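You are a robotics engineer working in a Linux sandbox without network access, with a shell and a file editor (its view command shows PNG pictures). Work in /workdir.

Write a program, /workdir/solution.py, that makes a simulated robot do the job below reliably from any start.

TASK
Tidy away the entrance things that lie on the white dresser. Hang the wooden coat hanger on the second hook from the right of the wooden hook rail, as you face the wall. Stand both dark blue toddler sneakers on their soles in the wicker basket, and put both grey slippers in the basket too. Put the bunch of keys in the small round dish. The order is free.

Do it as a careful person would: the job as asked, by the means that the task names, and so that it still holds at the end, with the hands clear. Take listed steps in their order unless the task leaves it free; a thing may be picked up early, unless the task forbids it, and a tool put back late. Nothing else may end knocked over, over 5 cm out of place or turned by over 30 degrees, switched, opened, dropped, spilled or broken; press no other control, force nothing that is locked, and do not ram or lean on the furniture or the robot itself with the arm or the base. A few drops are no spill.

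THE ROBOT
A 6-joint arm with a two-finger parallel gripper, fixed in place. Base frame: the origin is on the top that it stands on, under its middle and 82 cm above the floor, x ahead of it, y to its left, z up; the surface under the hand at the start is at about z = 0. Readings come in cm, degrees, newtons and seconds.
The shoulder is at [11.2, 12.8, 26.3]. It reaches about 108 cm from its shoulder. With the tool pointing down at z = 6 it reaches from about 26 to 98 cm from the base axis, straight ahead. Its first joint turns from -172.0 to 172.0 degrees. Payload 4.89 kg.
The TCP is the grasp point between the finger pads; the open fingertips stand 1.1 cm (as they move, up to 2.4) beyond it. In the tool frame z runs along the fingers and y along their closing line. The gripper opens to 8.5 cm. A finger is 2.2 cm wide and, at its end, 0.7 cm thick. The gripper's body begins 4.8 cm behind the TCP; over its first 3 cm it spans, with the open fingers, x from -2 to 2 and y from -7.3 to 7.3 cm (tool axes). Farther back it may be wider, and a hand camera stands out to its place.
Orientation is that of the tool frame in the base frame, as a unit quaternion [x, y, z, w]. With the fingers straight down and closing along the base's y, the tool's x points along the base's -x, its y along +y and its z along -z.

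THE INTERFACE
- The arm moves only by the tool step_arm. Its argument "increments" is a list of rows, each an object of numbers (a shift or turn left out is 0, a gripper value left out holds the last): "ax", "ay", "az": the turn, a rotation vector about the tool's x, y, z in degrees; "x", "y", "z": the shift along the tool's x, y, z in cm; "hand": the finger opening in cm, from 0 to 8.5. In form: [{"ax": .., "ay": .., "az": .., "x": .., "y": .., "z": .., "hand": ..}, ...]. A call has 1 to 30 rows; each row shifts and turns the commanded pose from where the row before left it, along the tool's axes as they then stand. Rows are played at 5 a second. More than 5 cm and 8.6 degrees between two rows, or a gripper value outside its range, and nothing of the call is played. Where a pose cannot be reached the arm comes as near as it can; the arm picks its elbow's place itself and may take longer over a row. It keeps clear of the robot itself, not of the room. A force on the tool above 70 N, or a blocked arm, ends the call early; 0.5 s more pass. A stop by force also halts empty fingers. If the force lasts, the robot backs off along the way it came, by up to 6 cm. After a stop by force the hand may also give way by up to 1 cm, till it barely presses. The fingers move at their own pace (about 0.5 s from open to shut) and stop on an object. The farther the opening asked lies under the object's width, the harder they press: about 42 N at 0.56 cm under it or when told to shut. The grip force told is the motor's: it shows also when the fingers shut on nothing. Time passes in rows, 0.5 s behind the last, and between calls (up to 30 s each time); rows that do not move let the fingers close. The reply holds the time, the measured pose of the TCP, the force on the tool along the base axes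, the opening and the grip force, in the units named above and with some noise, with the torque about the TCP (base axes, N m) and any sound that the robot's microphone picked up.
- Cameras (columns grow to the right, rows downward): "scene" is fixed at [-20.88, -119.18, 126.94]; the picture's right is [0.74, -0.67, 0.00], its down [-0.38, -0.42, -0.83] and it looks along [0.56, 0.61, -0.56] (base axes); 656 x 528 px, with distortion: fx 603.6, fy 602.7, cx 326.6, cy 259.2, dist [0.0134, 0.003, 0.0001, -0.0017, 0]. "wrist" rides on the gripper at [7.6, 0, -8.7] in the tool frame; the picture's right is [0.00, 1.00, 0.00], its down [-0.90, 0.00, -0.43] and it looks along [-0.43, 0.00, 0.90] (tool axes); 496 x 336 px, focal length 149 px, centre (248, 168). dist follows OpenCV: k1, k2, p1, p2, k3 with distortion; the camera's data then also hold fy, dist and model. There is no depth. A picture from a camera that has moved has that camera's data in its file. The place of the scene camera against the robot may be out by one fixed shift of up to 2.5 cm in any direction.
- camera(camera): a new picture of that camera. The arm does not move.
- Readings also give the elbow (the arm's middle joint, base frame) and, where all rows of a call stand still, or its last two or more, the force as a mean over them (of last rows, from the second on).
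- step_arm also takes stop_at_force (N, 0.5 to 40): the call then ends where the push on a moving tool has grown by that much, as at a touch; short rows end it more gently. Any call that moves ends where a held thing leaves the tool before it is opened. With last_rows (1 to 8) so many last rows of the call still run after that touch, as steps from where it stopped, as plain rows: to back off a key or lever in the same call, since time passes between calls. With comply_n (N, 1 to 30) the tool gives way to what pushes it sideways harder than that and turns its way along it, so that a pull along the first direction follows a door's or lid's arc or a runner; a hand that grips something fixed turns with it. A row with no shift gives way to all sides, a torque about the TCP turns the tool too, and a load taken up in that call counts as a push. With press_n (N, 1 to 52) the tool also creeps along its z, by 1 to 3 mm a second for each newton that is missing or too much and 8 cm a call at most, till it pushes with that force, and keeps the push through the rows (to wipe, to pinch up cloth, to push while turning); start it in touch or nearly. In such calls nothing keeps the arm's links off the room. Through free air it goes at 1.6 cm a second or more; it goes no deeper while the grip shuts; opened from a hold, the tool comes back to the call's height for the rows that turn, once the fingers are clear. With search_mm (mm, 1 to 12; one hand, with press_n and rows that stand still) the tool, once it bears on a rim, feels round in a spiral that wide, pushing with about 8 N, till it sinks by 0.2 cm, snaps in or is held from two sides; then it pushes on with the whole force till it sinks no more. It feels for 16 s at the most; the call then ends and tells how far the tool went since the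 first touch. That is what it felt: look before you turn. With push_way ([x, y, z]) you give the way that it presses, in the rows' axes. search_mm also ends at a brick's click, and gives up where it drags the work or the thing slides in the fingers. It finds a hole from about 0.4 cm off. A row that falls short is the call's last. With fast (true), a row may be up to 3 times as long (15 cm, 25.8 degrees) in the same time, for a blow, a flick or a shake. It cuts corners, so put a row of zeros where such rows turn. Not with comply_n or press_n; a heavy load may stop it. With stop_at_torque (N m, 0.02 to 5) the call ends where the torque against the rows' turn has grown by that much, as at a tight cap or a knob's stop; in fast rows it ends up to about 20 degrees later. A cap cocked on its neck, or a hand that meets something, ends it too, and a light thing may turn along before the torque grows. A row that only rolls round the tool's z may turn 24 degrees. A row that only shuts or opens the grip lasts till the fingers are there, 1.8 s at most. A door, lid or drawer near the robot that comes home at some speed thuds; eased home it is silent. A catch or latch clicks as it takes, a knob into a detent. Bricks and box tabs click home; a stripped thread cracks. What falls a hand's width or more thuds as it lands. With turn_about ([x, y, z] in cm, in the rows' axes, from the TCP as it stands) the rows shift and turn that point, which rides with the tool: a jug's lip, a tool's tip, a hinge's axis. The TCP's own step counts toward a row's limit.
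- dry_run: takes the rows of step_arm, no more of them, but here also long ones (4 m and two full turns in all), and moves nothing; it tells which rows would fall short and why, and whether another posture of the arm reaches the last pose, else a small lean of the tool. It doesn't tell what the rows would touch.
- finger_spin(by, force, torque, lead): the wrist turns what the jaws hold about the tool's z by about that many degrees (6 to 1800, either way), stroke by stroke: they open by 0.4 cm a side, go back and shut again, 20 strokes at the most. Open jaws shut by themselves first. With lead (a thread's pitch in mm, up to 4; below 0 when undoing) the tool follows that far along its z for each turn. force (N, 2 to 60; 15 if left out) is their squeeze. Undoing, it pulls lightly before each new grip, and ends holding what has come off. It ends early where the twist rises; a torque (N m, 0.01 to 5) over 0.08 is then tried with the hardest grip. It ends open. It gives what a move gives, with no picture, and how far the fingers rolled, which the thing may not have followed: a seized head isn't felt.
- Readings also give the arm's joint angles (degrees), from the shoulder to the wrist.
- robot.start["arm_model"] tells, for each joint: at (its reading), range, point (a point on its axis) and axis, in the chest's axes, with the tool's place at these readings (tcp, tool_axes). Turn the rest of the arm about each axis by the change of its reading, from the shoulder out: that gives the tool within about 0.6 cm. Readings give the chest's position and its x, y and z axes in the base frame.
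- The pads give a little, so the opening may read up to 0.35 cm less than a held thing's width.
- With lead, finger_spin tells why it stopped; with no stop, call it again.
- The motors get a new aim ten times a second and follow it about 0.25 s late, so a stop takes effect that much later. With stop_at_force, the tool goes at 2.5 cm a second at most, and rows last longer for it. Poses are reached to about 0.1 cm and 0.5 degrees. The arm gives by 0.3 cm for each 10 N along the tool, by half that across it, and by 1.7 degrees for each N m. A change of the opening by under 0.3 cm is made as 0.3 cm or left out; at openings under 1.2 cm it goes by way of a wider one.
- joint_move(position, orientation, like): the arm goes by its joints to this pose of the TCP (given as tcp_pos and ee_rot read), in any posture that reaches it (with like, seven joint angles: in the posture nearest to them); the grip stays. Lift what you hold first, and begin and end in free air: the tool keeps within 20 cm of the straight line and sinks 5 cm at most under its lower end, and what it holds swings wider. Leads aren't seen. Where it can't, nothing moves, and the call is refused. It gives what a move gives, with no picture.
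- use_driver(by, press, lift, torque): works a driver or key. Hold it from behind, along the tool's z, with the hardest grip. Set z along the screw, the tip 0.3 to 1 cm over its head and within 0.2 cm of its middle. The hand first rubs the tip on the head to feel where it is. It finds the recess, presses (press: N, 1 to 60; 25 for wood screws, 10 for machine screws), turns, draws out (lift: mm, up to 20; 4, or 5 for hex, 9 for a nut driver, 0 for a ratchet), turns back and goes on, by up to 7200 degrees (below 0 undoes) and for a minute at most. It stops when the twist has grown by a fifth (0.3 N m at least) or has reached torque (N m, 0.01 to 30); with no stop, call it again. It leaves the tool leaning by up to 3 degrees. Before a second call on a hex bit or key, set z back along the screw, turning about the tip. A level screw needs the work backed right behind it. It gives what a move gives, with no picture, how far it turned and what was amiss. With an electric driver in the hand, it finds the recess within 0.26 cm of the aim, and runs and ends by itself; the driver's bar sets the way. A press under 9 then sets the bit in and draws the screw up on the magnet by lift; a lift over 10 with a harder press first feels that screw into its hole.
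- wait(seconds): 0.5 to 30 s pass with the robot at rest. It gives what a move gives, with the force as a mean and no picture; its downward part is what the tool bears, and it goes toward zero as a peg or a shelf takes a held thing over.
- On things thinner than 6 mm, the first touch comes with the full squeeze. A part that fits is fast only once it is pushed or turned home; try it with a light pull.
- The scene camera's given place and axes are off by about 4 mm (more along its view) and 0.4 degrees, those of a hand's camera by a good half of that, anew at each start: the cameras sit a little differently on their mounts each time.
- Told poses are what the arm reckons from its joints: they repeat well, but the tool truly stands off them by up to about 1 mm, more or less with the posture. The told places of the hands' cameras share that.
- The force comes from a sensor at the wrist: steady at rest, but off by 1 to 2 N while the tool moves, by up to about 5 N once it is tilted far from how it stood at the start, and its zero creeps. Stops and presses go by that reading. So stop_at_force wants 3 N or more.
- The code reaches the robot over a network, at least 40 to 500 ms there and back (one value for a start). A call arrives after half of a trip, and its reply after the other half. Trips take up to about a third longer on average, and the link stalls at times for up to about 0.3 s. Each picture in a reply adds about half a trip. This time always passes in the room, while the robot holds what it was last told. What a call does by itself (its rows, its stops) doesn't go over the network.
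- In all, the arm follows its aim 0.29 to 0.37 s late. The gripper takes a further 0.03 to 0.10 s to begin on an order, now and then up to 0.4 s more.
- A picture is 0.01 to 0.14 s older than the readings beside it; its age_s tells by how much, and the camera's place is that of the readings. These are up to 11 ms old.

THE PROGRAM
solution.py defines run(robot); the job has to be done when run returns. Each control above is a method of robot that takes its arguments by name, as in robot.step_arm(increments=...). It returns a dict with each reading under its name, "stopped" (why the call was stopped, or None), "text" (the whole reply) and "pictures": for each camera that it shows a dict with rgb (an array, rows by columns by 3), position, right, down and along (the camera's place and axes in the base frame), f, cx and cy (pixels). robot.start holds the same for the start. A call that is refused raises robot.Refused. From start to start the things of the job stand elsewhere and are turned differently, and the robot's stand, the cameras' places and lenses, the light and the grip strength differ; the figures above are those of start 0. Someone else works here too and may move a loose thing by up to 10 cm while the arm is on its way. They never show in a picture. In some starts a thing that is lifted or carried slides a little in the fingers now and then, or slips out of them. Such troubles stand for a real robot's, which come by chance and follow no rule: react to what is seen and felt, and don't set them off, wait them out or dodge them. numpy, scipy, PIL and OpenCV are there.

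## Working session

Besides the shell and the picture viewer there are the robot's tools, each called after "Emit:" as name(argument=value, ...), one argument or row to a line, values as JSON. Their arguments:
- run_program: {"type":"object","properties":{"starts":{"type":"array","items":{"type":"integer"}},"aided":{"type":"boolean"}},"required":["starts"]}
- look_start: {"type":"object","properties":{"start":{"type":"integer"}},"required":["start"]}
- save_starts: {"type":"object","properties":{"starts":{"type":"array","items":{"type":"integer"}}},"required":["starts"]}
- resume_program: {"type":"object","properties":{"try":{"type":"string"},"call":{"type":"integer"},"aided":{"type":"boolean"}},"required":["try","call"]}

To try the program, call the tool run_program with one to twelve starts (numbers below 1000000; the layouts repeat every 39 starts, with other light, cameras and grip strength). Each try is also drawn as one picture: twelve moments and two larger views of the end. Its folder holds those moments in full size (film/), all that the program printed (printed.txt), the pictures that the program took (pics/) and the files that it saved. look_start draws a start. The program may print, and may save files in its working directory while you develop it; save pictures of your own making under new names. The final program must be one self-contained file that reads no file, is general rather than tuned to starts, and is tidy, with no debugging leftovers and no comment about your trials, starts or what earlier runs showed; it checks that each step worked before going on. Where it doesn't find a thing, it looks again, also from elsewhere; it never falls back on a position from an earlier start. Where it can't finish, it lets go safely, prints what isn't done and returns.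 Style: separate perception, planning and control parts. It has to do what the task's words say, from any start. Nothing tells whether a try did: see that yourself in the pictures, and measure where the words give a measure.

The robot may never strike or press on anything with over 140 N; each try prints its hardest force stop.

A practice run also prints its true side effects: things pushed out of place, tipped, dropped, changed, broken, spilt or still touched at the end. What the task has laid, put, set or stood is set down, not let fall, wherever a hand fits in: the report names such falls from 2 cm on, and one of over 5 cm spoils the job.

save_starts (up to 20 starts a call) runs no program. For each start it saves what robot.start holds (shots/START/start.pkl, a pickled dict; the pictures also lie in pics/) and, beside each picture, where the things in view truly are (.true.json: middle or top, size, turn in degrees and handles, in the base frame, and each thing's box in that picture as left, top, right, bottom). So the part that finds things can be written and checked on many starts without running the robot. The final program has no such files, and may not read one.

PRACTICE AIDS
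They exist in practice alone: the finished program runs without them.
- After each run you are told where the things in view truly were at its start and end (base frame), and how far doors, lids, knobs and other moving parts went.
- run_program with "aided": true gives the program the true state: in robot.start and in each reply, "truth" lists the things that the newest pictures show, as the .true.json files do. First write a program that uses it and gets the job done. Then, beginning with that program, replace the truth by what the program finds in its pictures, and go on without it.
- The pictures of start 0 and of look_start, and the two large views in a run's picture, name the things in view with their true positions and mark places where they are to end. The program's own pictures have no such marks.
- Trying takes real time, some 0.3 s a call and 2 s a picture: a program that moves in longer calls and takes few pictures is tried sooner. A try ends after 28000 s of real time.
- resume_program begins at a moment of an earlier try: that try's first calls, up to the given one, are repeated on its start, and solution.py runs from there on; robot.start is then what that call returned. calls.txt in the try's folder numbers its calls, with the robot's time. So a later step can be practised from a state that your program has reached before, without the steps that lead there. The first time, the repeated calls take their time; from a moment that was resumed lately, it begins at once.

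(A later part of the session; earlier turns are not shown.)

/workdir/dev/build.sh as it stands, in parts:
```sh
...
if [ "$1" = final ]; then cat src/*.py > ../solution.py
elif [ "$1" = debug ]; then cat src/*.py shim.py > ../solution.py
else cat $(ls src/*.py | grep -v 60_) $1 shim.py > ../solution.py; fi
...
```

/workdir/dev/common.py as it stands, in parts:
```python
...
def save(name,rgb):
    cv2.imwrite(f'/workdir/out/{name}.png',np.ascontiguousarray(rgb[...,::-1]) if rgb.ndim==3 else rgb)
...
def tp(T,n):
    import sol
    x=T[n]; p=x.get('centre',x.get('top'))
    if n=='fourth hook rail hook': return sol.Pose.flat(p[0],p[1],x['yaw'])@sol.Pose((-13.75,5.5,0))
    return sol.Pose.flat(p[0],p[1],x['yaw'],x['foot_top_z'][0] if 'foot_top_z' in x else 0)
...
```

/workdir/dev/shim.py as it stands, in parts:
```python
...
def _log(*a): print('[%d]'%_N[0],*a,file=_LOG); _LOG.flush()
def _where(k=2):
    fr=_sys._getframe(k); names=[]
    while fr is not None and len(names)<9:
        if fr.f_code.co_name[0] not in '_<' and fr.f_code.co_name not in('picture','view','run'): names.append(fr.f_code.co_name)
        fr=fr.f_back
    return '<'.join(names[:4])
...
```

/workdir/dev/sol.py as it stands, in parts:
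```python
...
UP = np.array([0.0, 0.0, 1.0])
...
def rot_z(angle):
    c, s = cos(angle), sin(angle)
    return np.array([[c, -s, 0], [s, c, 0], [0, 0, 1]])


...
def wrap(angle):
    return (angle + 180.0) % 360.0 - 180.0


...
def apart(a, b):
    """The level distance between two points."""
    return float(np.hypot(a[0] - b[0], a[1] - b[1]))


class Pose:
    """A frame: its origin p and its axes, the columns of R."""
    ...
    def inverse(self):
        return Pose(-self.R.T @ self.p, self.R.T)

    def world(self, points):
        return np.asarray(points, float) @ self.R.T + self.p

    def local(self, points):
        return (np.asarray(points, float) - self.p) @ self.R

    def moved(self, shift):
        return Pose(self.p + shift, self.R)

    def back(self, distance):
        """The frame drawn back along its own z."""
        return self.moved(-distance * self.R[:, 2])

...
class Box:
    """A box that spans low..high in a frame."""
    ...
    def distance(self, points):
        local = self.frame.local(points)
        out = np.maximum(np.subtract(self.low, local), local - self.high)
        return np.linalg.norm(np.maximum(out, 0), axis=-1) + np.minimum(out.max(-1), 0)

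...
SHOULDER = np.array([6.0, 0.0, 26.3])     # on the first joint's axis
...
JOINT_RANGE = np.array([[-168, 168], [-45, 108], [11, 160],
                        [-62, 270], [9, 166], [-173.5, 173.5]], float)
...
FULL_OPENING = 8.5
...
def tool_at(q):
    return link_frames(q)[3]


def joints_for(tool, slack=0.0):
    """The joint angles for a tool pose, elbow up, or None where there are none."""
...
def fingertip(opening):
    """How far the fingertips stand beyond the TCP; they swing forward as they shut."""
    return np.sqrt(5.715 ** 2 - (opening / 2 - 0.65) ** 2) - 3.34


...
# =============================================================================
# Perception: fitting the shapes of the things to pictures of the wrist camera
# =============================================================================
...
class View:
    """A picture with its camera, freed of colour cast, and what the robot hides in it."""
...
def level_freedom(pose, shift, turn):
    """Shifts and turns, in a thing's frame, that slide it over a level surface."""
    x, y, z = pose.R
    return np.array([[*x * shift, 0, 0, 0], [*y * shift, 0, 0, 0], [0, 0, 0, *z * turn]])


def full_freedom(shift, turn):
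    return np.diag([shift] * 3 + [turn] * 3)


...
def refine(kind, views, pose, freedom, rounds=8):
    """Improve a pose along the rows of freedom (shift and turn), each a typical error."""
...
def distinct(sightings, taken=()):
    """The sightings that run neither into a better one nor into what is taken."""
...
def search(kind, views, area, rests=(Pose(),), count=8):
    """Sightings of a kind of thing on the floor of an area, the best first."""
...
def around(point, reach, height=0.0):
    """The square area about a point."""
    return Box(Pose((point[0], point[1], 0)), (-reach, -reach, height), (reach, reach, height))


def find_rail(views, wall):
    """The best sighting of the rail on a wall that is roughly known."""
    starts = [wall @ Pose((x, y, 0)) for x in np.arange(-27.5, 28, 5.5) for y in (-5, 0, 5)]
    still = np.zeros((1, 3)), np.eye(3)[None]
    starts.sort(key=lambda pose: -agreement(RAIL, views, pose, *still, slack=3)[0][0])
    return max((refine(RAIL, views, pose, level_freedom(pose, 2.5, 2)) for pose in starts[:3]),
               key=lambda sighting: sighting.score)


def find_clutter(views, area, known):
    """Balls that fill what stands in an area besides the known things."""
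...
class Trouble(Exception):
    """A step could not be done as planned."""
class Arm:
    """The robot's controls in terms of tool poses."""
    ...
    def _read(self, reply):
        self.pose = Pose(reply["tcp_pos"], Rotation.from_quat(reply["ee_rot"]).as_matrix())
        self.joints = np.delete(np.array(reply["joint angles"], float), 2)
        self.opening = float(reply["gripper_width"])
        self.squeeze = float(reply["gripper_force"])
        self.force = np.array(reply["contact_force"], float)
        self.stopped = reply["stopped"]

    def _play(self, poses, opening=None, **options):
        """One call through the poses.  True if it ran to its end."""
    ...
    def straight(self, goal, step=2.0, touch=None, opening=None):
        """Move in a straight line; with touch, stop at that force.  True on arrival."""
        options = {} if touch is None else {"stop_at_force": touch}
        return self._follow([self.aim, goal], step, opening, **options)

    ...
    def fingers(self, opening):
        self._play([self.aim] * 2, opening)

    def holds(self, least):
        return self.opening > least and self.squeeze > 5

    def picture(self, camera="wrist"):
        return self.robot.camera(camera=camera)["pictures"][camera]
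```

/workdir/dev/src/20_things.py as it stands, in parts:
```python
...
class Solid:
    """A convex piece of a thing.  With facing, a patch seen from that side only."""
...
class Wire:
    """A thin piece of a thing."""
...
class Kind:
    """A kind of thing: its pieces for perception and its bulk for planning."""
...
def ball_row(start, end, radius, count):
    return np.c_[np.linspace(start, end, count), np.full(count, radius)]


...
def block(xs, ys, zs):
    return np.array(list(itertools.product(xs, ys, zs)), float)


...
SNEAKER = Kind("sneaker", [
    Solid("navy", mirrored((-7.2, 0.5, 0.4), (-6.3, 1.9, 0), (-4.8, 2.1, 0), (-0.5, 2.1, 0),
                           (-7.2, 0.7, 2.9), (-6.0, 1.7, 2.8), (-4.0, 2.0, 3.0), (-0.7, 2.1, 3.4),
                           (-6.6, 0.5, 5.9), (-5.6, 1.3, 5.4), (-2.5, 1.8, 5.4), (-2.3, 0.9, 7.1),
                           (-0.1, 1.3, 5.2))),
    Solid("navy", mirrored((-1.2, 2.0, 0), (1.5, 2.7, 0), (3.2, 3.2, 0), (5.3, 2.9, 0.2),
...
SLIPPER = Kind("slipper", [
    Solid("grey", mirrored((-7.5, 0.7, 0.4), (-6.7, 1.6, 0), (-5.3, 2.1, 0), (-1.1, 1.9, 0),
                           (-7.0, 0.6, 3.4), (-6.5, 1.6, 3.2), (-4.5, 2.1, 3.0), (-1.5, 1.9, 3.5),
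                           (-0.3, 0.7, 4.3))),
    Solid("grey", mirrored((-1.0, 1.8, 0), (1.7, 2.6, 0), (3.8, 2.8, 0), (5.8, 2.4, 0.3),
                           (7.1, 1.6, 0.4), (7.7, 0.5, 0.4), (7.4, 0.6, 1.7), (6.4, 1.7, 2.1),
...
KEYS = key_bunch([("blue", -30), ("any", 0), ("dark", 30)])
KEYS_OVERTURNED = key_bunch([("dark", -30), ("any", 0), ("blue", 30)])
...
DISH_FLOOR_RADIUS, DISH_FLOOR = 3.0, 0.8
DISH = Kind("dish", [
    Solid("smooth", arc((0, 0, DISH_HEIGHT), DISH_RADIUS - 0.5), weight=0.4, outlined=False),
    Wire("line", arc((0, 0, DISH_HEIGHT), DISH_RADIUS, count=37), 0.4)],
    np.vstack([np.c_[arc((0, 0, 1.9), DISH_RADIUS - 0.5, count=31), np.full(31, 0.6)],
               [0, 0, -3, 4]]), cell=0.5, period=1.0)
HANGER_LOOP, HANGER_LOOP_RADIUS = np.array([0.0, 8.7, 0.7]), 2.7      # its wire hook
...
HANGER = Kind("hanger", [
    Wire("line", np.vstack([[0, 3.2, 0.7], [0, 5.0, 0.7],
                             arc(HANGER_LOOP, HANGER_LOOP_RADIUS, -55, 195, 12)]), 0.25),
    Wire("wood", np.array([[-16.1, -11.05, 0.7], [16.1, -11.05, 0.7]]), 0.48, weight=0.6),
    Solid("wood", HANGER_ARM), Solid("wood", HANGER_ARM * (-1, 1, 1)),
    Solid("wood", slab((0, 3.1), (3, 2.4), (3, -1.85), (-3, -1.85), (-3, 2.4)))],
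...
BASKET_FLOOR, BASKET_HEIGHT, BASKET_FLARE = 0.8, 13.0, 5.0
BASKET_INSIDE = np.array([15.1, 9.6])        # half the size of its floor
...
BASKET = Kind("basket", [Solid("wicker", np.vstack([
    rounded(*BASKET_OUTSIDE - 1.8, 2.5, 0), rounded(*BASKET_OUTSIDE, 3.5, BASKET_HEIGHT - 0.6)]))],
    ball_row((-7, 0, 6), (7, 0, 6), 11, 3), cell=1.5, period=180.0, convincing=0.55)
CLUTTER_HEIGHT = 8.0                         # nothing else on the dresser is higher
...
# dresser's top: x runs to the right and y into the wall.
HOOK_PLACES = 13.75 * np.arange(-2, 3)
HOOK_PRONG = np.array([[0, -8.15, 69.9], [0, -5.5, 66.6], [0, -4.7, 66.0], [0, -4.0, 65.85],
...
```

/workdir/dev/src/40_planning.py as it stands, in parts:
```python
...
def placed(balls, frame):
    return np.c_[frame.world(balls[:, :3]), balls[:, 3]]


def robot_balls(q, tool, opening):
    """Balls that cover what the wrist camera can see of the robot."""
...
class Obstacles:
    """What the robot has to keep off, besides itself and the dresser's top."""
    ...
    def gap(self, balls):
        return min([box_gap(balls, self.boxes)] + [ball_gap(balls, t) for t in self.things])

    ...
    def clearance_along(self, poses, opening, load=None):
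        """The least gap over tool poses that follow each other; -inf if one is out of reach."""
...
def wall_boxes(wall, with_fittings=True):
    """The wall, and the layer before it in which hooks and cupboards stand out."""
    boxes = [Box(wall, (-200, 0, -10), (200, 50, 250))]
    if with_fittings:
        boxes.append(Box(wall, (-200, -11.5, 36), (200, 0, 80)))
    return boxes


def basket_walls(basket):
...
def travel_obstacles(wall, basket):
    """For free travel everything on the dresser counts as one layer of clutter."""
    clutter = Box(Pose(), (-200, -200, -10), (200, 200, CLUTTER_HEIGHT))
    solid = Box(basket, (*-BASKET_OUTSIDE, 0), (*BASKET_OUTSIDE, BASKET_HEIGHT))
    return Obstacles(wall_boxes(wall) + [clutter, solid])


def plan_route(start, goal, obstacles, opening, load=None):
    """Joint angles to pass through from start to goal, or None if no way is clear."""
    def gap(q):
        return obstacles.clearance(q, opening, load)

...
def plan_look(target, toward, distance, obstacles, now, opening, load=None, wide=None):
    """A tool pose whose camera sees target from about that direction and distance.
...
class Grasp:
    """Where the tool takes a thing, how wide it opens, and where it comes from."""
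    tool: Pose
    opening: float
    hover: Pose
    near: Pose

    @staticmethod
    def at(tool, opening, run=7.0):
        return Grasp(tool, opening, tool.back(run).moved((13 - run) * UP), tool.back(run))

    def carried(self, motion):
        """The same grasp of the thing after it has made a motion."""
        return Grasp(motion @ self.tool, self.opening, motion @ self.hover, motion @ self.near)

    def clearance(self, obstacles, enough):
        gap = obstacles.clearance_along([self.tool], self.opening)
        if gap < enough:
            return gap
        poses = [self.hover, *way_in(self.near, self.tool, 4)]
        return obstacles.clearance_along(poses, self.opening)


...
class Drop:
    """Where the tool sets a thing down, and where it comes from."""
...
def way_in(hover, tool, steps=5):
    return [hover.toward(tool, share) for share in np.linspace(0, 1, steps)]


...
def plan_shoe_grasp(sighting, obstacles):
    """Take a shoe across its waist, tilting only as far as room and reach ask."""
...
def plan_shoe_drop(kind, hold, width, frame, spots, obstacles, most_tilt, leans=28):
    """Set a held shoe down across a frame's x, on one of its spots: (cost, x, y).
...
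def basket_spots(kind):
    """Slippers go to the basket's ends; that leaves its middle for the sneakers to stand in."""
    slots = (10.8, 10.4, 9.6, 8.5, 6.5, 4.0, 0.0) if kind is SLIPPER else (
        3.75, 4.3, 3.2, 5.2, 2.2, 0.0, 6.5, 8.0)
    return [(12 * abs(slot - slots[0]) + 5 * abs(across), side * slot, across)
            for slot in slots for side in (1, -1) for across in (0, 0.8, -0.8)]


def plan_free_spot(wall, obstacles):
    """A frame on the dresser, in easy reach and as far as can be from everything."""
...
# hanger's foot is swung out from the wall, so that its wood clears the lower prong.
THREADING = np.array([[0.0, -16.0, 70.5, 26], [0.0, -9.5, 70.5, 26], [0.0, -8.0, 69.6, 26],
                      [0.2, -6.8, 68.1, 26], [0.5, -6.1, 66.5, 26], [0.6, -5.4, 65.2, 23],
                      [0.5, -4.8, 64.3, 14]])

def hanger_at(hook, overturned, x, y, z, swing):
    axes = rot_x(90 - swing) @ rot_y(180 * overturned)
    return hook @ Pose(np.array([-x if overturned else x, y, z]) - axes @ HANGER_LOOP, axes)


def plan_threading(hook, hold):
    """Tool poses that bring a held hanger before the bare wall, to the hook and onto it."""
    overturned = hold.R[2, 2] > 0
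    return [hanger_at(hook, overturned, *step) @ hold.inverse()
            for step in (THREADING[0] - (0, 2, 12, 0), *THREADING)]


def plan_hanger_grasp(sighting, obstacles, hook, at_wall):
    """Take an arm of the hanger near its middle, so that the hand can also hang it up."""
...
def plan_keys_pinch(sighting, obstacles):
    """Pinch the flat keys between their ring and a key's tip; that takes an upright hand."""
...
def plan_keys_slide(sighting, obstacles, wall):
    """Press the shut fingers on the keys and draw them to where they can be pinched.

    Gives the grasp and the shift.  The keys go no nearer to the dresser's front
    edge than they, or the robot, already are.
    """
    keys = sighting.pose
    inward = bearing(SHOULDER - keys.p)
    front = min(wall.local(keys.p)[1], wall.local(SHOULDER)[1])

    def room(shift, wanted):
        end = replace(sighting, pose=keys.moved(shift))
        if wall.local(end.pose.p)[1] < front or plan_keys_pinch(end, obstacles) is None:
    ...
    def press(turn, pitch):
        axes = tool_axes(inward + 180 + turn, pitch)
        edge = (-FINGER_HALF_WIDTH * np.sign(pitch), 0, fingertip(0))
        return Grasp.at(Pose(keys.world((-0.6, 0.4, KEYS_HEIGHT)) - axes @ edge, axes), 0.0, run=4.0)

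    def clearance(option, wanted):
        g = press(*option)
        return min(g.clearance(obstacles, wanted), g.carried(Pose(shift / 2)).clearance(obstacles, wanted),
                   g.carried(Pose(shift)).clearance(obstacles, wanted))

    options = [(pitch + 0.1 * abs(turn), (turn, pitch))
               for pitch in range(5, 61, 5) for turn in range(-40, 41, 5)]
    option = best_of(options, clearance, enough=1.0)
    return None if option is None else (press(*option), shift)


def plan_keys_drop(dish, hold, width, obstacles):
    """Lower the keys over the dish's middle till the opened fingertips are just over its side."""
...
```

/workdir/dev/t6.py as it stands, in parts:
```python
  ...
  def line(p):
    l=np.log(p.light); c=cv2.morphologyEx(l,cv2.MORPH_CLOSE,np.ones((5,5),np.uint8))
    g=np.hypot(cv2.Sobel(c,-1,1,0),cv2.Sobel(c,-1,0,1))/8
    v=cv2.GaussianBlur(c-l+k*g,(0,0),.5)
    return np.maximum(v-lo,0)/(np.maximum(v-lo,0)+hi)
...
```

```bash
cd /workdir/dev; python3 - <<'E'
s=open('src/20_things.py').read()
a=s.index('HOOK_PLACES =')
s=s[:a]+'''HOOK_PLACES = 13.93 * np.arange(-2, 3)
HOOK_PRONG = np.array([[0, -8.45, 69.85], [0, -5.7, 66.7], [0, -4.7, 66.05], [0, -3.95, 65.85],
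                       [0, -2.1, 66.2]])
HOOK_BELOW = np.array([[0, -6.05, 63.7], [0, -6.0, 62.5], [0, -5.2, 61.5], [0, -4.2, 61.3],
                       [0, -3.4, 61.65], [0, -2.1, 62.7]])
RAIL = Kind("rail", [
    Solid("wood", block((-34.3, 34.3), (-2.2, -0.5), (60.3, 69.75))),
    *[Solid("black", block((x - 0.8, x + 0.8), (-2.2,), (62.15, 66.7))) for x in HOOK_PLACES],
    *[Wire("black", wire + (x, 0, 0), 0.38) for x in HOOK_PLACES
      for wire in (HOOK_PRONG, HOOK_BELOW)]],
    ball_row((-30, -3, 65), (30, -3, 65), 5, 9), convincing=0.38)
RAIL_FROM_BASKET = Pose((-6.9, 19.9, 0))     # where to begin looking for it
'''
open('src/20_things.py','w').write(s)
s=open('src/40_planning.py').read()
s=s.replace('''[[0.0, -16.0, 70.5, 26], [0.0, -9.5, 70.5, 26], [0.0, -8.0, 69.6, 26],
                      [0.2, -6.8, 68.1, 26], [0.5, -6.1, 66.5, 26], [0.6, -5.4, 65.2, 23],
                      [0.5, -4.8, 64.3, 14]]''','''[[0.0, -16.0, 70.4, 26], [0.0, -9.7, 70.4, 26], [0.0, -8.2, 69.5, 26],
                      [0.2, -7.0, 68.1, 26], [0.5, -6.25, 66.5, 26], [0.6, -5.5, 65.2, 23],
                      [0.5, -4.9, 64.3, 14]]''')
open('src/40_planning.py','w').write(s)
s=open('common.py').read().replace("Pose((-13.75,5.5,0))","Pose((-13.93,5.5,0))"); open('common.py','w').write(s)
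s=open('src/50_control.py').read()
s=s.replace('''    def holds(self, least):
        return self.opening > least and self.squeeze > 5

    def picture(self, camera="wrist"):
        return self.robot.camera(camera=camera)["pictures"][camera]
''','''    def pinch_flat(self, grasp):
        """Shut on something thin, with the fingertips gliding over the dresser."""
        self.straight(grasp.tool.moved(-UP), step=0.5, touch=4)
        tips, opening = self.pose.back(-fingertip(self.opening)).moved(0.02 * UP), self.opening
        while opening > 4.5 and self.squeeze < 6:
            opening -= 0.45
            self._play([tips.back(fingertip(opening))] * 2, opening)
        self.fingers(self.opening - 0.6)

    def holds(self):
        return self.opening > 0.8 and self.squeeze > 4

    def rest(self, seconds):
        self._read(self.robot.wait(seconds=seconds))

    def picture(self):
        return self.robot.camera(camera="wrist")["pictures"]["wrist"]
''')
open('src/50_control.py','w').write(s)
E
cat > src/60_job.py <<'E'


# =============================================================================
# The job
# =============================================================================

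ATTEMPTS = 6                                 # for each thing


@dataclass(eq=False)
class Thing:
    """One of the things of the job, and what is known of it."""
    kinds: tuple
    sighting: Sighting = None
    done: bool = False
    disturbed: bool = False                  # it may have fallen, and lie in any way
    attempts: int = 0

    @property
    def name(self):
        return self.kinds[0].name

    @property
    def pose(self):
        return self.sighting.pose


@dataclass
class Load:
    """What the hand holds: its pose in the tool frame, and where the tool took it."""
    thing: Thing
    hold: Pose
    grasp: Grasp
    free_opening: float

    @property
    def kind(self):
        return self.thing.sighting.kind

    @property
    def balls(self):
        return placed(self.kind.balls, self.hold)


class Tidier:
    """Looks, plans and acts, step by step, and checks each step."""

    def __init__(self, robot):
        self.arm = Arm(robot)
        self.wall = None
        self.clutter = np.zeros((0, 4))
        self.mirages = []                    # sightings that a closer look has refuted
        self.load = None
        self.basket, self.dish = Thing((BASKET,)), Thing((DISH,))
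        self.hanger, self.keys = Thing((HANGER,)), Thing((KEYS, KEYS_OVERTURNED))
        self.sneakers = [Thing((SNEAKER,)) for _ in range(2)]
        self.slippers = [Thing((SLIPPER,)) for _ in range(2)]
        self.shoes = self.slippers + self.sneakers
        self.loose = [self.hanger, *self.sneakers, *self.slippers, self.dish, self.keys]

    # ---- What is known of the room --------------------------------------------

    @property
    def hook(self):
        return self.wall @ Pose((HOOK_PLACES[-2], 0, 0))

    @property
    def dresser(self):
        return Box(self.wall, (-45, -80, 0), (80, -2, 0))

    def others(self, thing):
        """The sightings of everything loose but the thing and the load."""
        return [other.sighting for other in self.loose if other is not thing and other.sighting
                and (self.load is None or other is not self.load.thing)]

    def obstacles(self, *without):
        things = [thing.sighting.balls for thing in self.loose if thing.sighting and thing not in without]
        return Obstacles(wall_boxes(self.wall) + basket_walls(self.basket.pose),
                         [np.vstack([self.clutter, *things])])

    def open_room(self):
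        return travel_obstacles(self.wall, self.basket.pose) if self.wall else Obstacles()

    def in_basket(self, sighting):
        middle = self.basket.pose.local(sighting.balls[:, :3].mean(0))
        return bool((np.abs(middle[:2]) < BASKET_INSIDE).all() and middle[2] < BASKET_HEIGHT - 2)

    # ---- Moving -----------------------------------------------------------------

    def check_load(self):
        if self.load and not self.arm.holds():
            thing, self.load = self.load.thing, None
            below = replace(thing.sighting, pose=Pose((*self.arm.pose.p[:2], 0), thing.pose.R))
            thing.sighting, thing.disturbed = below, True
            raise Trouble(f"the {thing.name} slipped out of the fingers")

    def travel(self, goal, opening=None):
        """Go to a pose by a route through free air."""
        arm = self.arm
        for _ in range(3):
            target = joints_for(goal, slack=3)
            route = None if target is None else plan_route(
                arm.joints, target, self.open_room(), max(arm.opening, opening or 0),
                self.load and self.load.balls)
            if route is None:
                raise Trouble("no clear route")
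            arrived = arm.along(route, goal, opening=opening)
            self.check_load()
            if arrived:
                return
        raise Trouble("the arm did not arrive")

    def move(self, goal, **how):
        """Go to a pose in a straight line.  True on arrival."""
        arrived = self.arm.straight(goal, **how)
        self.check_load()
        return arrived

    def withdraw(self, *poses):
        """Leave through the poses; a stop as the fingers let go of something does not end that."""
        for pose in poses:
            any(self.move(pose) for _ in range(2))

    # ---- Looking ----------------------------------------------------------------

    def view(self, picture=None, past_load=False):
        arm = self.arm
        balls = robot_balls(arm.joints, arm.pose, arm.opening)
        if past_load:
            balls = np.vstack([balls, placed(self.load.balls, arm.pose)])
        return View(picture or arm.picture(), balls)

    def look(self, target, toward, distance, wide=None):
        """A view of a target from about that direction and distance."""
        for further in (0, 6, 14):
            pose = plan_look(np.asarray(target, float), toward, distance + further, self.open_room(),
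                             self.arm.joints, FULL_OPENING, wide=wide)
            try:
                if pose is not None:
                    self.travel(pose, FULL_OPENING)
                    break
            except Trouble:
                continue
        return self.view()

    def find_basket_and_rail(self):
        """Get the bearings: the basket from above, and from it the rail on the wall."""
        home, views = self.arm.joints, [self.view(self.arm.robot.start["pictures"]["wrist"])]
        for swing in (0, 50, -50, 100, -100):
            for roll in (-70, 70):
                turned = np.clip(home + (swing, 0, 0, 0, 0, roll), *JOINT_RANGE.T)
                self.travel(tool_at(turned))
                views.append(self.view())
            found = [s for s in search(BASKET, views, around(SHOULDER, 110)) if s.convincing]
            if found:
                break
        else:
            raise Trouble("the basket was not found")
        self.basket.sighting = basket = found[0]
        if basket.pose.local(SHOULDER)[1] > 0:
            basket.pose = basket.pose @ Pose(R=rot_z(180))
        self.wall = basket.pose @ RAIL_FROM_BASKET
        for along in (0, -25, 25):
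            views = [self.look(self.wall.world((along, -2, 65)), self.wall.R @ (0, 1, -0.25), 38,
                               self.wall.R[:, 0])]
            rail = find_rail(views, self.wall @ Pose((along, 0, 0)))
            if rail.convincing:
                break
        else:
            raise Trouble("the hook rail was not found")
        self.wall = rail.pose
        aslant = -0.5 * np.sign(self.hook.local(SHOULDER)[0])
        views.append(self.look(self.hook.world((0, -4, 65)), self.wall.R @ (aslant, 1, -0.1), 26,
                               self.wall.R[:, 0]))
        self.wall = refine(RAIL, views, rail.pose, level_freedom(rail.pose, 0.6, 0.6)).pose

    def survey(self, shift=0.0):
        """Look all over the dresser, and place every thing that is not known yet."""
        spots = (-10, -58), (18, -60), (46, -58), (46, -28), (18, -28), (-10, -30)
        views = [self.look(self.wall.world((x + shift, y, 0)), -UP, 42, self.wall.R[:, 0])
                 for x, y in spots]
        self.follow_basket(views)
        for thing in self.loose:
            if thing.sighting is None:
                thing.sighting = self.best_sighting(thing, views, self.dresser)
        known = [thing.sighting.balls for thing in [self.basket, *self.loose] if thing.sighting]
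        self.clutter = find_clutter(views, self.dresser, known)

    def best_sighting(self, thing, views, area, guess=None):
        """The most convincing sighting of a thing in an area, or None."""
        found = [] if guess is None else [
            refine(guess.kind, views, guess.pose, level_freedom(guess.pose, 0.6, 3))]
        for kind in thing.kinds if thing.disturbed else thing.kinds[:1]:
            rests = kind.rests if thing.disturbed else kind.rests[:1]
            found += search(kind, views, area, rests, count=6 if guess else 12)
        taken = self.others(thing) + [s for s in self.mirages if s.kind in thing.kinds and not guess]
        return next(iter(distinct([s for s in found if s.convincing], taken)), None)

    def follow_basket(self, views):
        """Keep up with the basket, and with what is in it, if it has been moved."""
        before = self.basket.sighting
        found = [refine(BASKET, views, before.pose, level_freedom(before.pose, 0.7, 1.5))]
        if not found[0].convincing:
            found = search(BASKET, views, around(before.pose.p, 14), count=4)
        if not found or not found[0].convincing:
            return False
        now = found[0]
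        if abs(wrap(now.pose.yaw - before.pose.yaw)) > 90:
            now.pose = now.pose @ Pose(R=rot_z(180))
        if apart(now.pose.p, before.pose.p) > 2:
            for shoe in self.shoes:
                if shoe.done:
                    shoe.sighting.pose = now.pose @ before.pose.inverse() @ shoe.pose
        self.basket.sighting = now
        return True

    def follow(self, thing, views, reach=16):
        """Find a thing near where it was.  True if it is there."""
        found = self.best_sighting(thing, views, around(thing.pose.p, reach), thing.sighting)
        thing.sighting = found or thing.sighting
        return found is not None

    def find(self, thing):
        """Look for a lost thing: where it was, from the side, and then everywhere."""
        if thing.sighting:
            views = []
            for toward in (-UP, self.wall.R @ (0.4, 0.2, -1), self.wall.R @ (-0.4, 0.2, -1)):
                views.append(self.look((*thing.pose.p[:2], 0), toward, 32))
                if self.follow(thing, views, reach=26):
                    return
            if not thing.disturbed:
                self.mirages.append(thing.sighting)
        thing.sighting = None
        for shift in (-8, 8):
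            self.survey(shift)
            if thing.sighting:
                return
            thing.disturbed = True
        raise Trouble(f"the {thing.name} was not found")

    def see_load(self, view):
        """Measure how the load sits in the fingers."""
        load, tool = self.load, self.arm.pose
        seen = refine_held(load.kind, view, tool, load.hold)
        if seen.score > 0.8 * load.kind.convincing:
            load.hold = tool.inverse() @ seen.pose

    # ---- Picking up and letting go ------------------------------------------------

    def reach_for(self, thing, plan):
        """Bring the fingers to a thing, following it if it is moved.  Gives the grasp."""
        for _ in range(5):
            if thing.sighting is None:
                self.find(thing)
            planned_at, grasp = thing.pose, plan(thing)
            if grasp is None:
                raise Trouble(f"no way to take the {thing.name}")
            self.travel(grasp.hover, grasp.opening)
            if not self.follow(thing, [self.view()]):
                self.find(thing)
                continue
            if np.greater(planned_at.gap(thing.pose), (1.0, 8)).any():
                continue
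            self.move(grasp.carried(thing.pose @ planned_at.inverse()).near)
            if self.still_there(thing):
                return grasp.carried(thing.pose @ planned_at.inverse())
            self.move(grasp.hover)
            if not self.follow(thing, [self.view()]):
                self.find(thing)
        raise Trouble(f"the {thing.name} did not stay in place")

    def still_there(self, thing):
        """A quick look from close by, which also corrects the thing's place."""
        before = thing.sighting
        now = refine(before.kind, [self.view()], before.pose, level_freedom(before.pose, 0.4, 3))
        shift, turn = before.pose.gap(now.pose)
        there = now.score > 0.8 * before.kind.convincing and shift < 1.2 and turn < 10
        if there:
            thing.sighting = now
        return there

    def pick(self, thing, plan, shut_to):
        """Take a thing between the fingers and lift it."""
        grasp = self.reach_for(thing, plan)
        self.move(grasp.tool, step=1.0, touch=5)
        if self.arm.pose.gap(grasp.tool)[0] > 0.7 or not self.still_there(thing):
            self.withdraw(grasp.near, grasp.hover)
            raise Trouble(f"the fingers did not get round the {thing.name}")
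        self.arm.fingers(shut_to)
        self.lift(thing, grasp, max(self.arm.opening + 1.1, 5.4))

    def lift(self, thing, grasp, free_opening):
        tool = self.arm.pose
        if not self.arm.holds():
            self.arm.fingers(grasp.opening)
            self.withdraw(grasp.near, grasp.hover)
            raise Trouble(f"the fingers missed the {thing.name}")
        hold = tool.inverse() @ thing.pose
        hold.p[1] = 0 if thing in self.shoes and thing.pose.tilt < 20 else hold.p[1]
        self.load = Load(thing, hold, grasp, min(free_opening, FULL_OPENING))
        height = BASKET_HEIGHT + 2.5 if thing is not self.keys else CLUTTER_HEIGHT + 3
        rise = tool.moved((height - thing.sighting.floor) * UP)
        clear = self.obstacles(thing).clearance_along(way_in(rise, tool), self.arm.opening) > -0.3
        self.withdraw(*([rise] if clear else [tool.moved(UP), grasp.near.moved(UP), grasp.hover]))

    def set_down(self, drop, below=0.8):
        """Lower the load till it touches, let go and draw the hand back."""
        load = self.load
        self.move(drop.hover.toward(drop.tool, 0.6), touch=7)
        if not self.arm.stopped:
            self.move(drop.tool.moved(-below * UP), step=0.6, touch=6)
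        if self.arm.pose.p[2] > drop.tool.p[2] + 1.8:
            self.withdraw(drop.hover)
            raise Trouble(f"something is in the way of the {load.thing.name}")
        self.let_go()
        self.withdraw(drop.hover)

    def let_go(self):
        load, self.load = self.load, None
        load.thing.sighting = replace(load.thing.sighting, pose=self.arm.pose @ load.hold)
        any(self.arm.fingers(load.free_opening) for _ in range(2))

    def put_back(self):
        """Lay the load down where it was taken."""
        grasp, thing = self.load.grasp, self.load.thing
        self.travel(grasp.hover.moved(2 * UP))
        self.move(grasp.near, touch=7)
        if not self.arm.stopped:
            self.move(grasp.tool, step=0.6, touch=6)
        self.let_go()
        thing.disturbed = True
        self.withdraw(grasp.near, grasp.hover)

    # ---- The steps ----------------------------------------------------------------

    def stow_shoe(self, shoe):
        self.pick(shoe, lambda thing: plan_shoe_grasp(thing.sighting, self.obstacles(thing)), 1.0)
        self.see_load(self.view())

        def plan():
            load = self.load
            return plan_shoe_drop(load.kind, load.hold, load.free_opening,
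                                  self.basket.pose.moved(BASKET_FLOOR * UP), basket_spots(load.kind),
                                  self.obstacles(shoe), 16 if load.kind is SNEAKER else 180)

        drop = plan()
        for _ in range(3):
            if drop is None:
                return self.set_aside()
            self.travel(drop.hover)
            picture = self.arm.picture()
            self.follow_basket([self.view(picture, past_load=True)])
            self.see_load(self.view(picture))
            drop = plan()
            if drop and np.less(drop.hover.gap(self.arm.pose), (2.5, 15)).all():
                break
        else:
            return self.set_aside()
        self.move(drop.hover)
        self.set_down(drop)
        self.check_shoe(shoe, [self.view()])
        if not shoe.done:
            raise Trouble(f"the {shoe.name} is not as it should be in the basket")

    def set_aside(self):
        """Stand the held shoe on a free part of the dresser, to take it anew."""
        load, obstacles = self.load, self.obstacles(self.load.thing)
        spots = [(abs(x) + abs(y), x, y) for x in (0, -5, 5) for y in (0, -5, 5)]
        drop = plan_shoe_drop(load.kind, load.hold, load.free_opening,
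                              plan_free_spot(self.wall, obstacles), spots, obstacles, 180, leans=64)
        if drop is None:
            raise Trouble(f"no place for the {load.thing.name}")
        self.travel(drop.hover)
        self.set_down(drop)
        load.thing.disturbed = True
        self.find(load.thing)

    def check_shoe(self, shoe, views):
        seen = refine(shoe.sighting.kind, views, shoe.pose, settling_freedom(shoe.pose))
        if seen.convincing:
            shoe.sighting = seen
        shoe.done = (seen.convincing and self.in_basket(seen)
                     and (seen.kind is SLIPPER or seen.pose.tilt < 25))
        shoe.disturbed |= not shoe.done

    def hang_hanger(self, hanger):
        at_wall = Obstacles(wall_boxes(self.wall, with_fittings=False))
        self.pick(hanger, lambda thing: plan_hanger_grasp(thing.sighting, self.obstacles(thing),
                                                          self.hook, at_wall), 2.0)
        self.see_load(self.view())
        for stage in (0, 1):
            self.travel(plan_threading(self.hook, self.load.hold)[stage])
            self.see_load(self.view())
        path = plan_threading(self.hook, self.load.hold)[1:]
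        if at_wall.clearance_along(path, self.load.free_opening) < 0.5:
            raise Trouble("the hanger sits too crookedly in the fingers")
        self.move(path[0])
        self.move(path[1], step=1.0)
        self.view()
        for index, pose in enumerate(path[2:], 2):
            if not self.move(pose, step=0.4, touch=4):
                break
        self.view()
        if self.arm.pose.gap(path[-1])[0] > 1.6:
            self.withdraw(*path[index - 1::-1])
            raise Trouble("the hanger's loop met the hook too early")
        self.load.free_opening = 6.5
        self.let_go()
        self.withdraw(self.arm.pose.back(4), self.arm.pose.back(12))
        self.check_hanger()
        if not hanger.done:
            raise Trouble("the hanger is not on its hook")

    def check_hanger(self):
        view = self.look(self.hook.world((0, -4, 58)), self.wall.R @ (0, 1, -0.15), 30, self.wall.R[:, 0])
        seen = find_hanging([view], self.hook)
        self.hanger.done = seen is not None
        if seen is None:
            self.hanger.sighting, self.hanger.disturbed = None, True
        else:
            self.hanger.sighting = seen

    def put_keys_in_dish(self, keys):
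        self.find(self.dish)

        def plan(thing):
            obstacles = self.obstacles(thing)
            grasp = plan_keys_pinch(thing.sighting, obstacles)
            return grasp or plan_keys_slide(thing.sighting, obstacles, self.wall)

        for _ in range(4):
            grasp = self.reach_for(keys, plan)
            self.move(grasp.tool.moved(1.5 * UP), step=1.0, touch=5)
            if not self.still_there(keys):
                self.withdraw(grasp.hover)
            elif grasp.slide is None:
                break
            else:
                self.slide_keys(grasp)
        else:
            raise Trouble("the keys could not be brought into reach")
        self.arm.pinch_flat(grasp)
        self.lift(keys, grasp, self.arm.opening + 0.9)

        drop = None
        for _ in range(3):
            planned_at = self.dish.pose
            drop = plan_keys_drop(self.dish.pose, self.load.hold, self.load.free_opening,
                                  self.obstacles(keys, self.dish))
            if drop is None:
                raise Trouble("no way to the dish")
            self.travel(drop.hover)
            if not self.follow(self.dish, [self.view(past_load=True)]):
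                raise Trouble("the dish is gone")
            shift = self.dish.pose.p - planned_at.p
            if np.linalg.norm(shift) < 1.0:
                break
        self.set_down(Drop(drop.tool.moved(shift), drop.hover.moved(shift)), below=0)
        self.check_keys()
        if not keys.done:
            raise Trouble("the keys are not in the dish")

    def slide_keys(self, grasp):
        self.move(grasp.tool.moved(-0.8 * UP), step=0.5, touch=4)
        pressed = self.arm.pose.moved(-0.25 * UP)
        self.move(pressed)
        self.move(pressed.moved(grasp.slide), step=1.0)
        self.withdraw(self.arm.pose.moved(2 * UP), grasp.hover.moved(grasp.slide))
        self.keys.sighting.pose = self.keys.pose.moved(grasp.slide)
        if not self.follow(self.keys, [self.view()], reach=np.linalg.norm(grasp.slide) + 6):
            self.find(self.keys)

    def check_keys(self):
        views = [self.look(self.dish.pose.p, -UP, 20)]
        self.follow(self.dish, views)
        found = [s for kind in self.keys.kinds
                 for s in search(kind, views, around(self.dish.pose.p, 4, DISH_FLOOR + 0.2), count=4)
                 if s.convincing and apart(s.pose.p, self.dish.pose.p) < DISH_FLOOR_RADIUS]
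        self.keys.done = bool(found)
        self.keys.disturbed |= not found

    def attempt(self, thing, step):
        """Work on one thing till it is done or its attempts are used up."""
        while not thing.done and thing.attempts < ATTEMPTS:
            thing.attempts += 1
            try:
                if thing.attempts > 1:
                    self.find(thing)
                step(thing)
            except Trouble as trouble:
                print(f"Trouble: {trouble}.")
                self.recover()

    def recover(self):
        """Get the hand empty and into free air."""
        try:
            if self.load:
                self.put_back()
        except Trouble as trouble:
            print(f"Trouble: {trouble}.")
        self.arm.rest(1.0)

    def tidy(self):
        self.find_basket_and_rail()
        self.survey()
        for shoe in self.shoes:
            self.attempt(shoe, self.stow_shoe)
        self.attempt(self.hanger, self.hang_hanger)
        self.attempt(self.keys, self.put_keys_in_dish)
        views = [self.look(self.basket.pose.p, -UP, 32, self.basket.pose.R[:, 0])]
        for shoe in self.shoes:
            if shoe.done:
                self.check_shoe(shoe, views)


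def run(robot):
    tidier = Tidier(robot)
    try:
        tidier.tidy()
    except Trouble as trouble:
        print(f"Trouble: {trouble}.")
    left = [thing.name for thing in tidier.loose if not thing.done and thing is not tidier.dish]
    print("Not done: " + ", ".join(left) + "." if left else "Everything is tidied away.")
E
python3 - <<'E'
s=open('/workdir/dev/src/30_perception.py').read()
s=s.replace('''def full_freedom(shift, turn):
    return np.diag([shift] * 3 + [turn] * 3)
''','''def settling_freedom(pose):
    """How a thing may shift and tip as it is let go."""
    return np.vstack([level_freedom(pose, 0.8, 5), [0, 0, 0, 8, 0, 0], [0, 0, 0, 0, 3, 0]])
''')
s=s.replace('''def find_rail(''','''def refine_held(kind, view, tool, hold):
    """The pose of a held thing, which can slide along the pads and pivot between them."""
    axes, grip = hold.R, hold.local((0, 0, 0))           # the tool's, in the thing's frame
    shifts = [[*axis * size, 0, 0, 0] for axis, size in zip(axes, (0.5, 0.15, 0.4))]
    turns = [[*np.cross(grip, np.radians(axis * size)), *axis * size]
             for axis, size in zip(axes, (2.0, 5.0, 1.5))]
    return refine(kind, [view], tool @ hold, np.array(shifts + turns), rounds=14)


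def find_hanging(views, hook):
    """The hanger if it hangs on the hook, else None."""
    freedom = np.diag([0.6, 0.6, 0.6, 3, 6, 3])
    found = [refine(HANGER, views, hanger_at(hook, overturned, 0, -4.2, 63.7, 0), freedom, rounds=12)
             for overturned in (False, True)]
    best = max(found, key=lambda sighting: sighting.score)
    x, y, z = hook.local(best.pose.world(HANGER_LOOP))
    return best if best.convincing and abs(x) < 2 and -7.5 < y and abs(z - 64) < 2 else None


def find_rail(''')
open('/workdir/dev/src/30_perception.py','w').write(s)
s=open('/workdir/dev/src/40_planning.py').read()
s=s.replace('''    near: Pose

''','''    near: Pose
    slide: np.ndarray = None         # for a thing that is only drawn along: by how much

''').replace("return Grasp(motion @ self.tool, self.opening, motion @ self.hover, motion @ self.near)","return replace(self, tool=motion @ self.tool, hover=motion @ self.hover, near=motion @ self.near)")
s=s.replace("return None if option is None else (press(*option), shift)","return None if option is None else replace(press(*option), slide=shift)")
s=s.replace('''    Gives the grasp and the shift.  The keys go no nearer to the dresser's front
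    edge than they, or the robot, already are.''','''    They go no nearer to the dresser's front edge than they, or the robot, already are.''')
open('/workdir/dev/src/40_planning.py','w').write(s)
s=open('/workdir/dev/src/50_control.py').read()
s=s.replace("        self._play([self.aim] * 2, opening)","        return self._play([self.aim] * 2, opening)")
open('/workdir/dev/src/50_control.py','w').write(s)
E
cat > hooks.py <<'E'
import time as _time
_NAMES={'sneaker':['left toddler sneaker','right toddler sneaker'],'slipper':['left kids slipper','right kids slipper'],'keys':['bunch of keys'],'dish':['key dish'],'hanger':['wooden hanger'],'basket':['basket'],'rail':['fourth hook rail hook']}
def _err(s):
    if s is None: return 'None'
    out='%s %.2f seen %.1f at %s yaw %.0f tilt %.0f'%(s.kind.name,s.score,s.seen,s.pose.p.round(1),s.pose.yaw,s.pose.tilt)
    T=[_TRUTH[n] for n in _NAMES[s.kind.name] if n in _TRUTH]
    if T:
        mid={'sneaker':(0,0,3.6),'slipper':(0,0,2.2),'keys':(0,0,.35),'hanger':(0,0,.7),'rail':(13.93,-5.5,66.8)}.get(s.kind.name,(0,0,.8)); m=s.pose.world(mid)
        x=min(T,key=lambda x:np.linalg.norm(np.array(x.get('centre',x.get('top')))-m)); e=m-x.get('centre',x.get('top'))
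        out+=' | err %s %.0f ttilt %s'%(e.round(1),wrap(s.pose.yaw-x['yaw']) if s.kind.name!='dish' else 0,x.get('tilt'))
    return out
def _hook(name,fmt):
    f=globals()[name]
    def g(*a,**k):
        t=_time.process_time(); r=f(*a,**k); w=_where(); m=fmt(r,w,*a)
        if m: _log(name,m,'(%.1fs)'%(_time.process_time()-t),w)
        return r
    globals()[name]=g
def _tool(p):
    q=joints_for(p); return '%s q %s'%(p.p.round(1),None if q is None else q.round().astype(int))
_hook('refine',lambda r,w,*a: None if w.startswith(('search','find_rail')) else _err(r))
_hook('search',lambda r,w,*a: '; '.join([_err(s) for s in r[:1]]+['%.2f@%.0f,%.0f'%(s.score,*s.pose.p[:2]) for s in r[1:4]]))
_hook('find_rail',lambda r,w,*a:_err(r))
_hook('find_clutter',lambda r,w,*a:(np.save('clutter%d.npy'%_N[0],r),len(r))[1])
for _n in ('plan_shoe_grasp','plan_shoe_drop','plan_hanger_grasp','plan_keys_pinch','plan_keys_slide','plan_keys_drop'):
    _hook(_n,lambda r,w,*a: None if 'room' in w else 'None' if r is None else _tool(r.tool)+' tilt %.0f open %s slide %s'%(180-r.tool.tilt,getattr(r,'opening',''),getattr(r,'slide','')))
_hook('plan_route',lambda r,w,*a:'None %s %s'%(a[0].round(),a[1].round()) if r is None else None)
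_print=print
def print(*a,**k):
    _print(*a,**k)
    if 'file' not in k: _log('PRINT',*a)
E
sed -i 's#cat src/\*.py shim.py#cat src/*.py shim.py hooks.py#' build.sh; ./build.sh debug; python3 -m pyflakes sol.py 2>/dev/null | head
```

```text
(no output)
```

Emit:
run_program(
  starts=[0],
  aided=true,
)

```text
start 0: the program ran to its end; ended at 601 s after 328 calls; force stops 0; side effects: none; picture: runs/012_start0/film.png
truly, at the start (base frame, cm): wooden hanger middle [105.2, -33.5, 0.7], turned -45.0 degrees; fourth hook rail hook top [90.8, -6.8, 66.8], turned -45.0 degrees; right toddler sneaker middle [48.4, -15.5, 3.6], turned 141.0 degrees; basket top [75.7, -12.0, 0.8], turned -45.0 degrees; left toddler sneaker middle [34.3, -29.6, 3.6], turned -126.0 degrees; left kids slipper middle [46.7, -41.7, 2.3], turned -14.0 degrees; right kids slipper middle [71.4, -37.0, 2.2], turned -67.0 degrees; bunch of keys middle [92.5, -46.1, 0.3], turned 152.0 degrees; key dish top [75.0, -75.5, 0.8], turned -134.0 degrees
truly, at the end (base frame, cm): wooden hanger middle [91.5, -6.1, 55.3], turned -36.0 degrees; fourth hook rail hook top [90.8, -6.8, 66.8], turned -45.0 degrees; right toddler sneaker middle [72.9, -9.1, 4.4], turned 44.0 degrees; basket top [75.7, -12.0, 0.8], turned -45.0 degrees; left toddler sneaker middle [78.7, -14.9, 4.4], turned 46.0 degrees; left kids slipper middle [67.4, -5.4, 3.1], turned 46.0 degrees; right kids slipper middle [83.8, -18.7, 3.0], turned 46.0 degrees; bunch of keys middle [74.6, -75.4, 1.5], turned -167.0 degrees; key dish top [74.3, -75.1, 0.8], turned -135.0 degrees; hat basket middle [75.7, -12.0, 6.5], turned -45.0 degrees; folding umbrella middle [43.3, -1.6, 2.6], turned 45.0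 degrees; wallet middle [67.5, 13.8, 0.9], turned -35.0 degrees; lint roller middle [55.0, 18.3, 2.6], turned 45.0 degrees
truly, parts that move: top right hall dresser drawer slides from 0 (shut) to 633 (open) mm: 0 at the start, 0 to 0 on the way, 0 at the end; top left hall dresser drawer slides from 0 (shut) to 633 (open) mm: 0 at the start, 0 to 0 on the way, 0 at the end; key cabinet door turns from 0 (shut) to 105 (open) degrees: 0 at the start, 0 to 0 on the way, 0 at the end
Trouble: the slipper is not as it should be in the basket.
Trouble: the slipper did not stay in place.
Trouble: the fingers did not get round the slipper.
Trouble: the slipper did not stay in place.
Trouble: the fingers did not get round the slipper.
Trouble: the fingers did not get round the slipper.
Trouble: the sneaker is not as it should be in the basket.
Trouble: the hanger slipped out of the fingers.
Not done: slipper.
```

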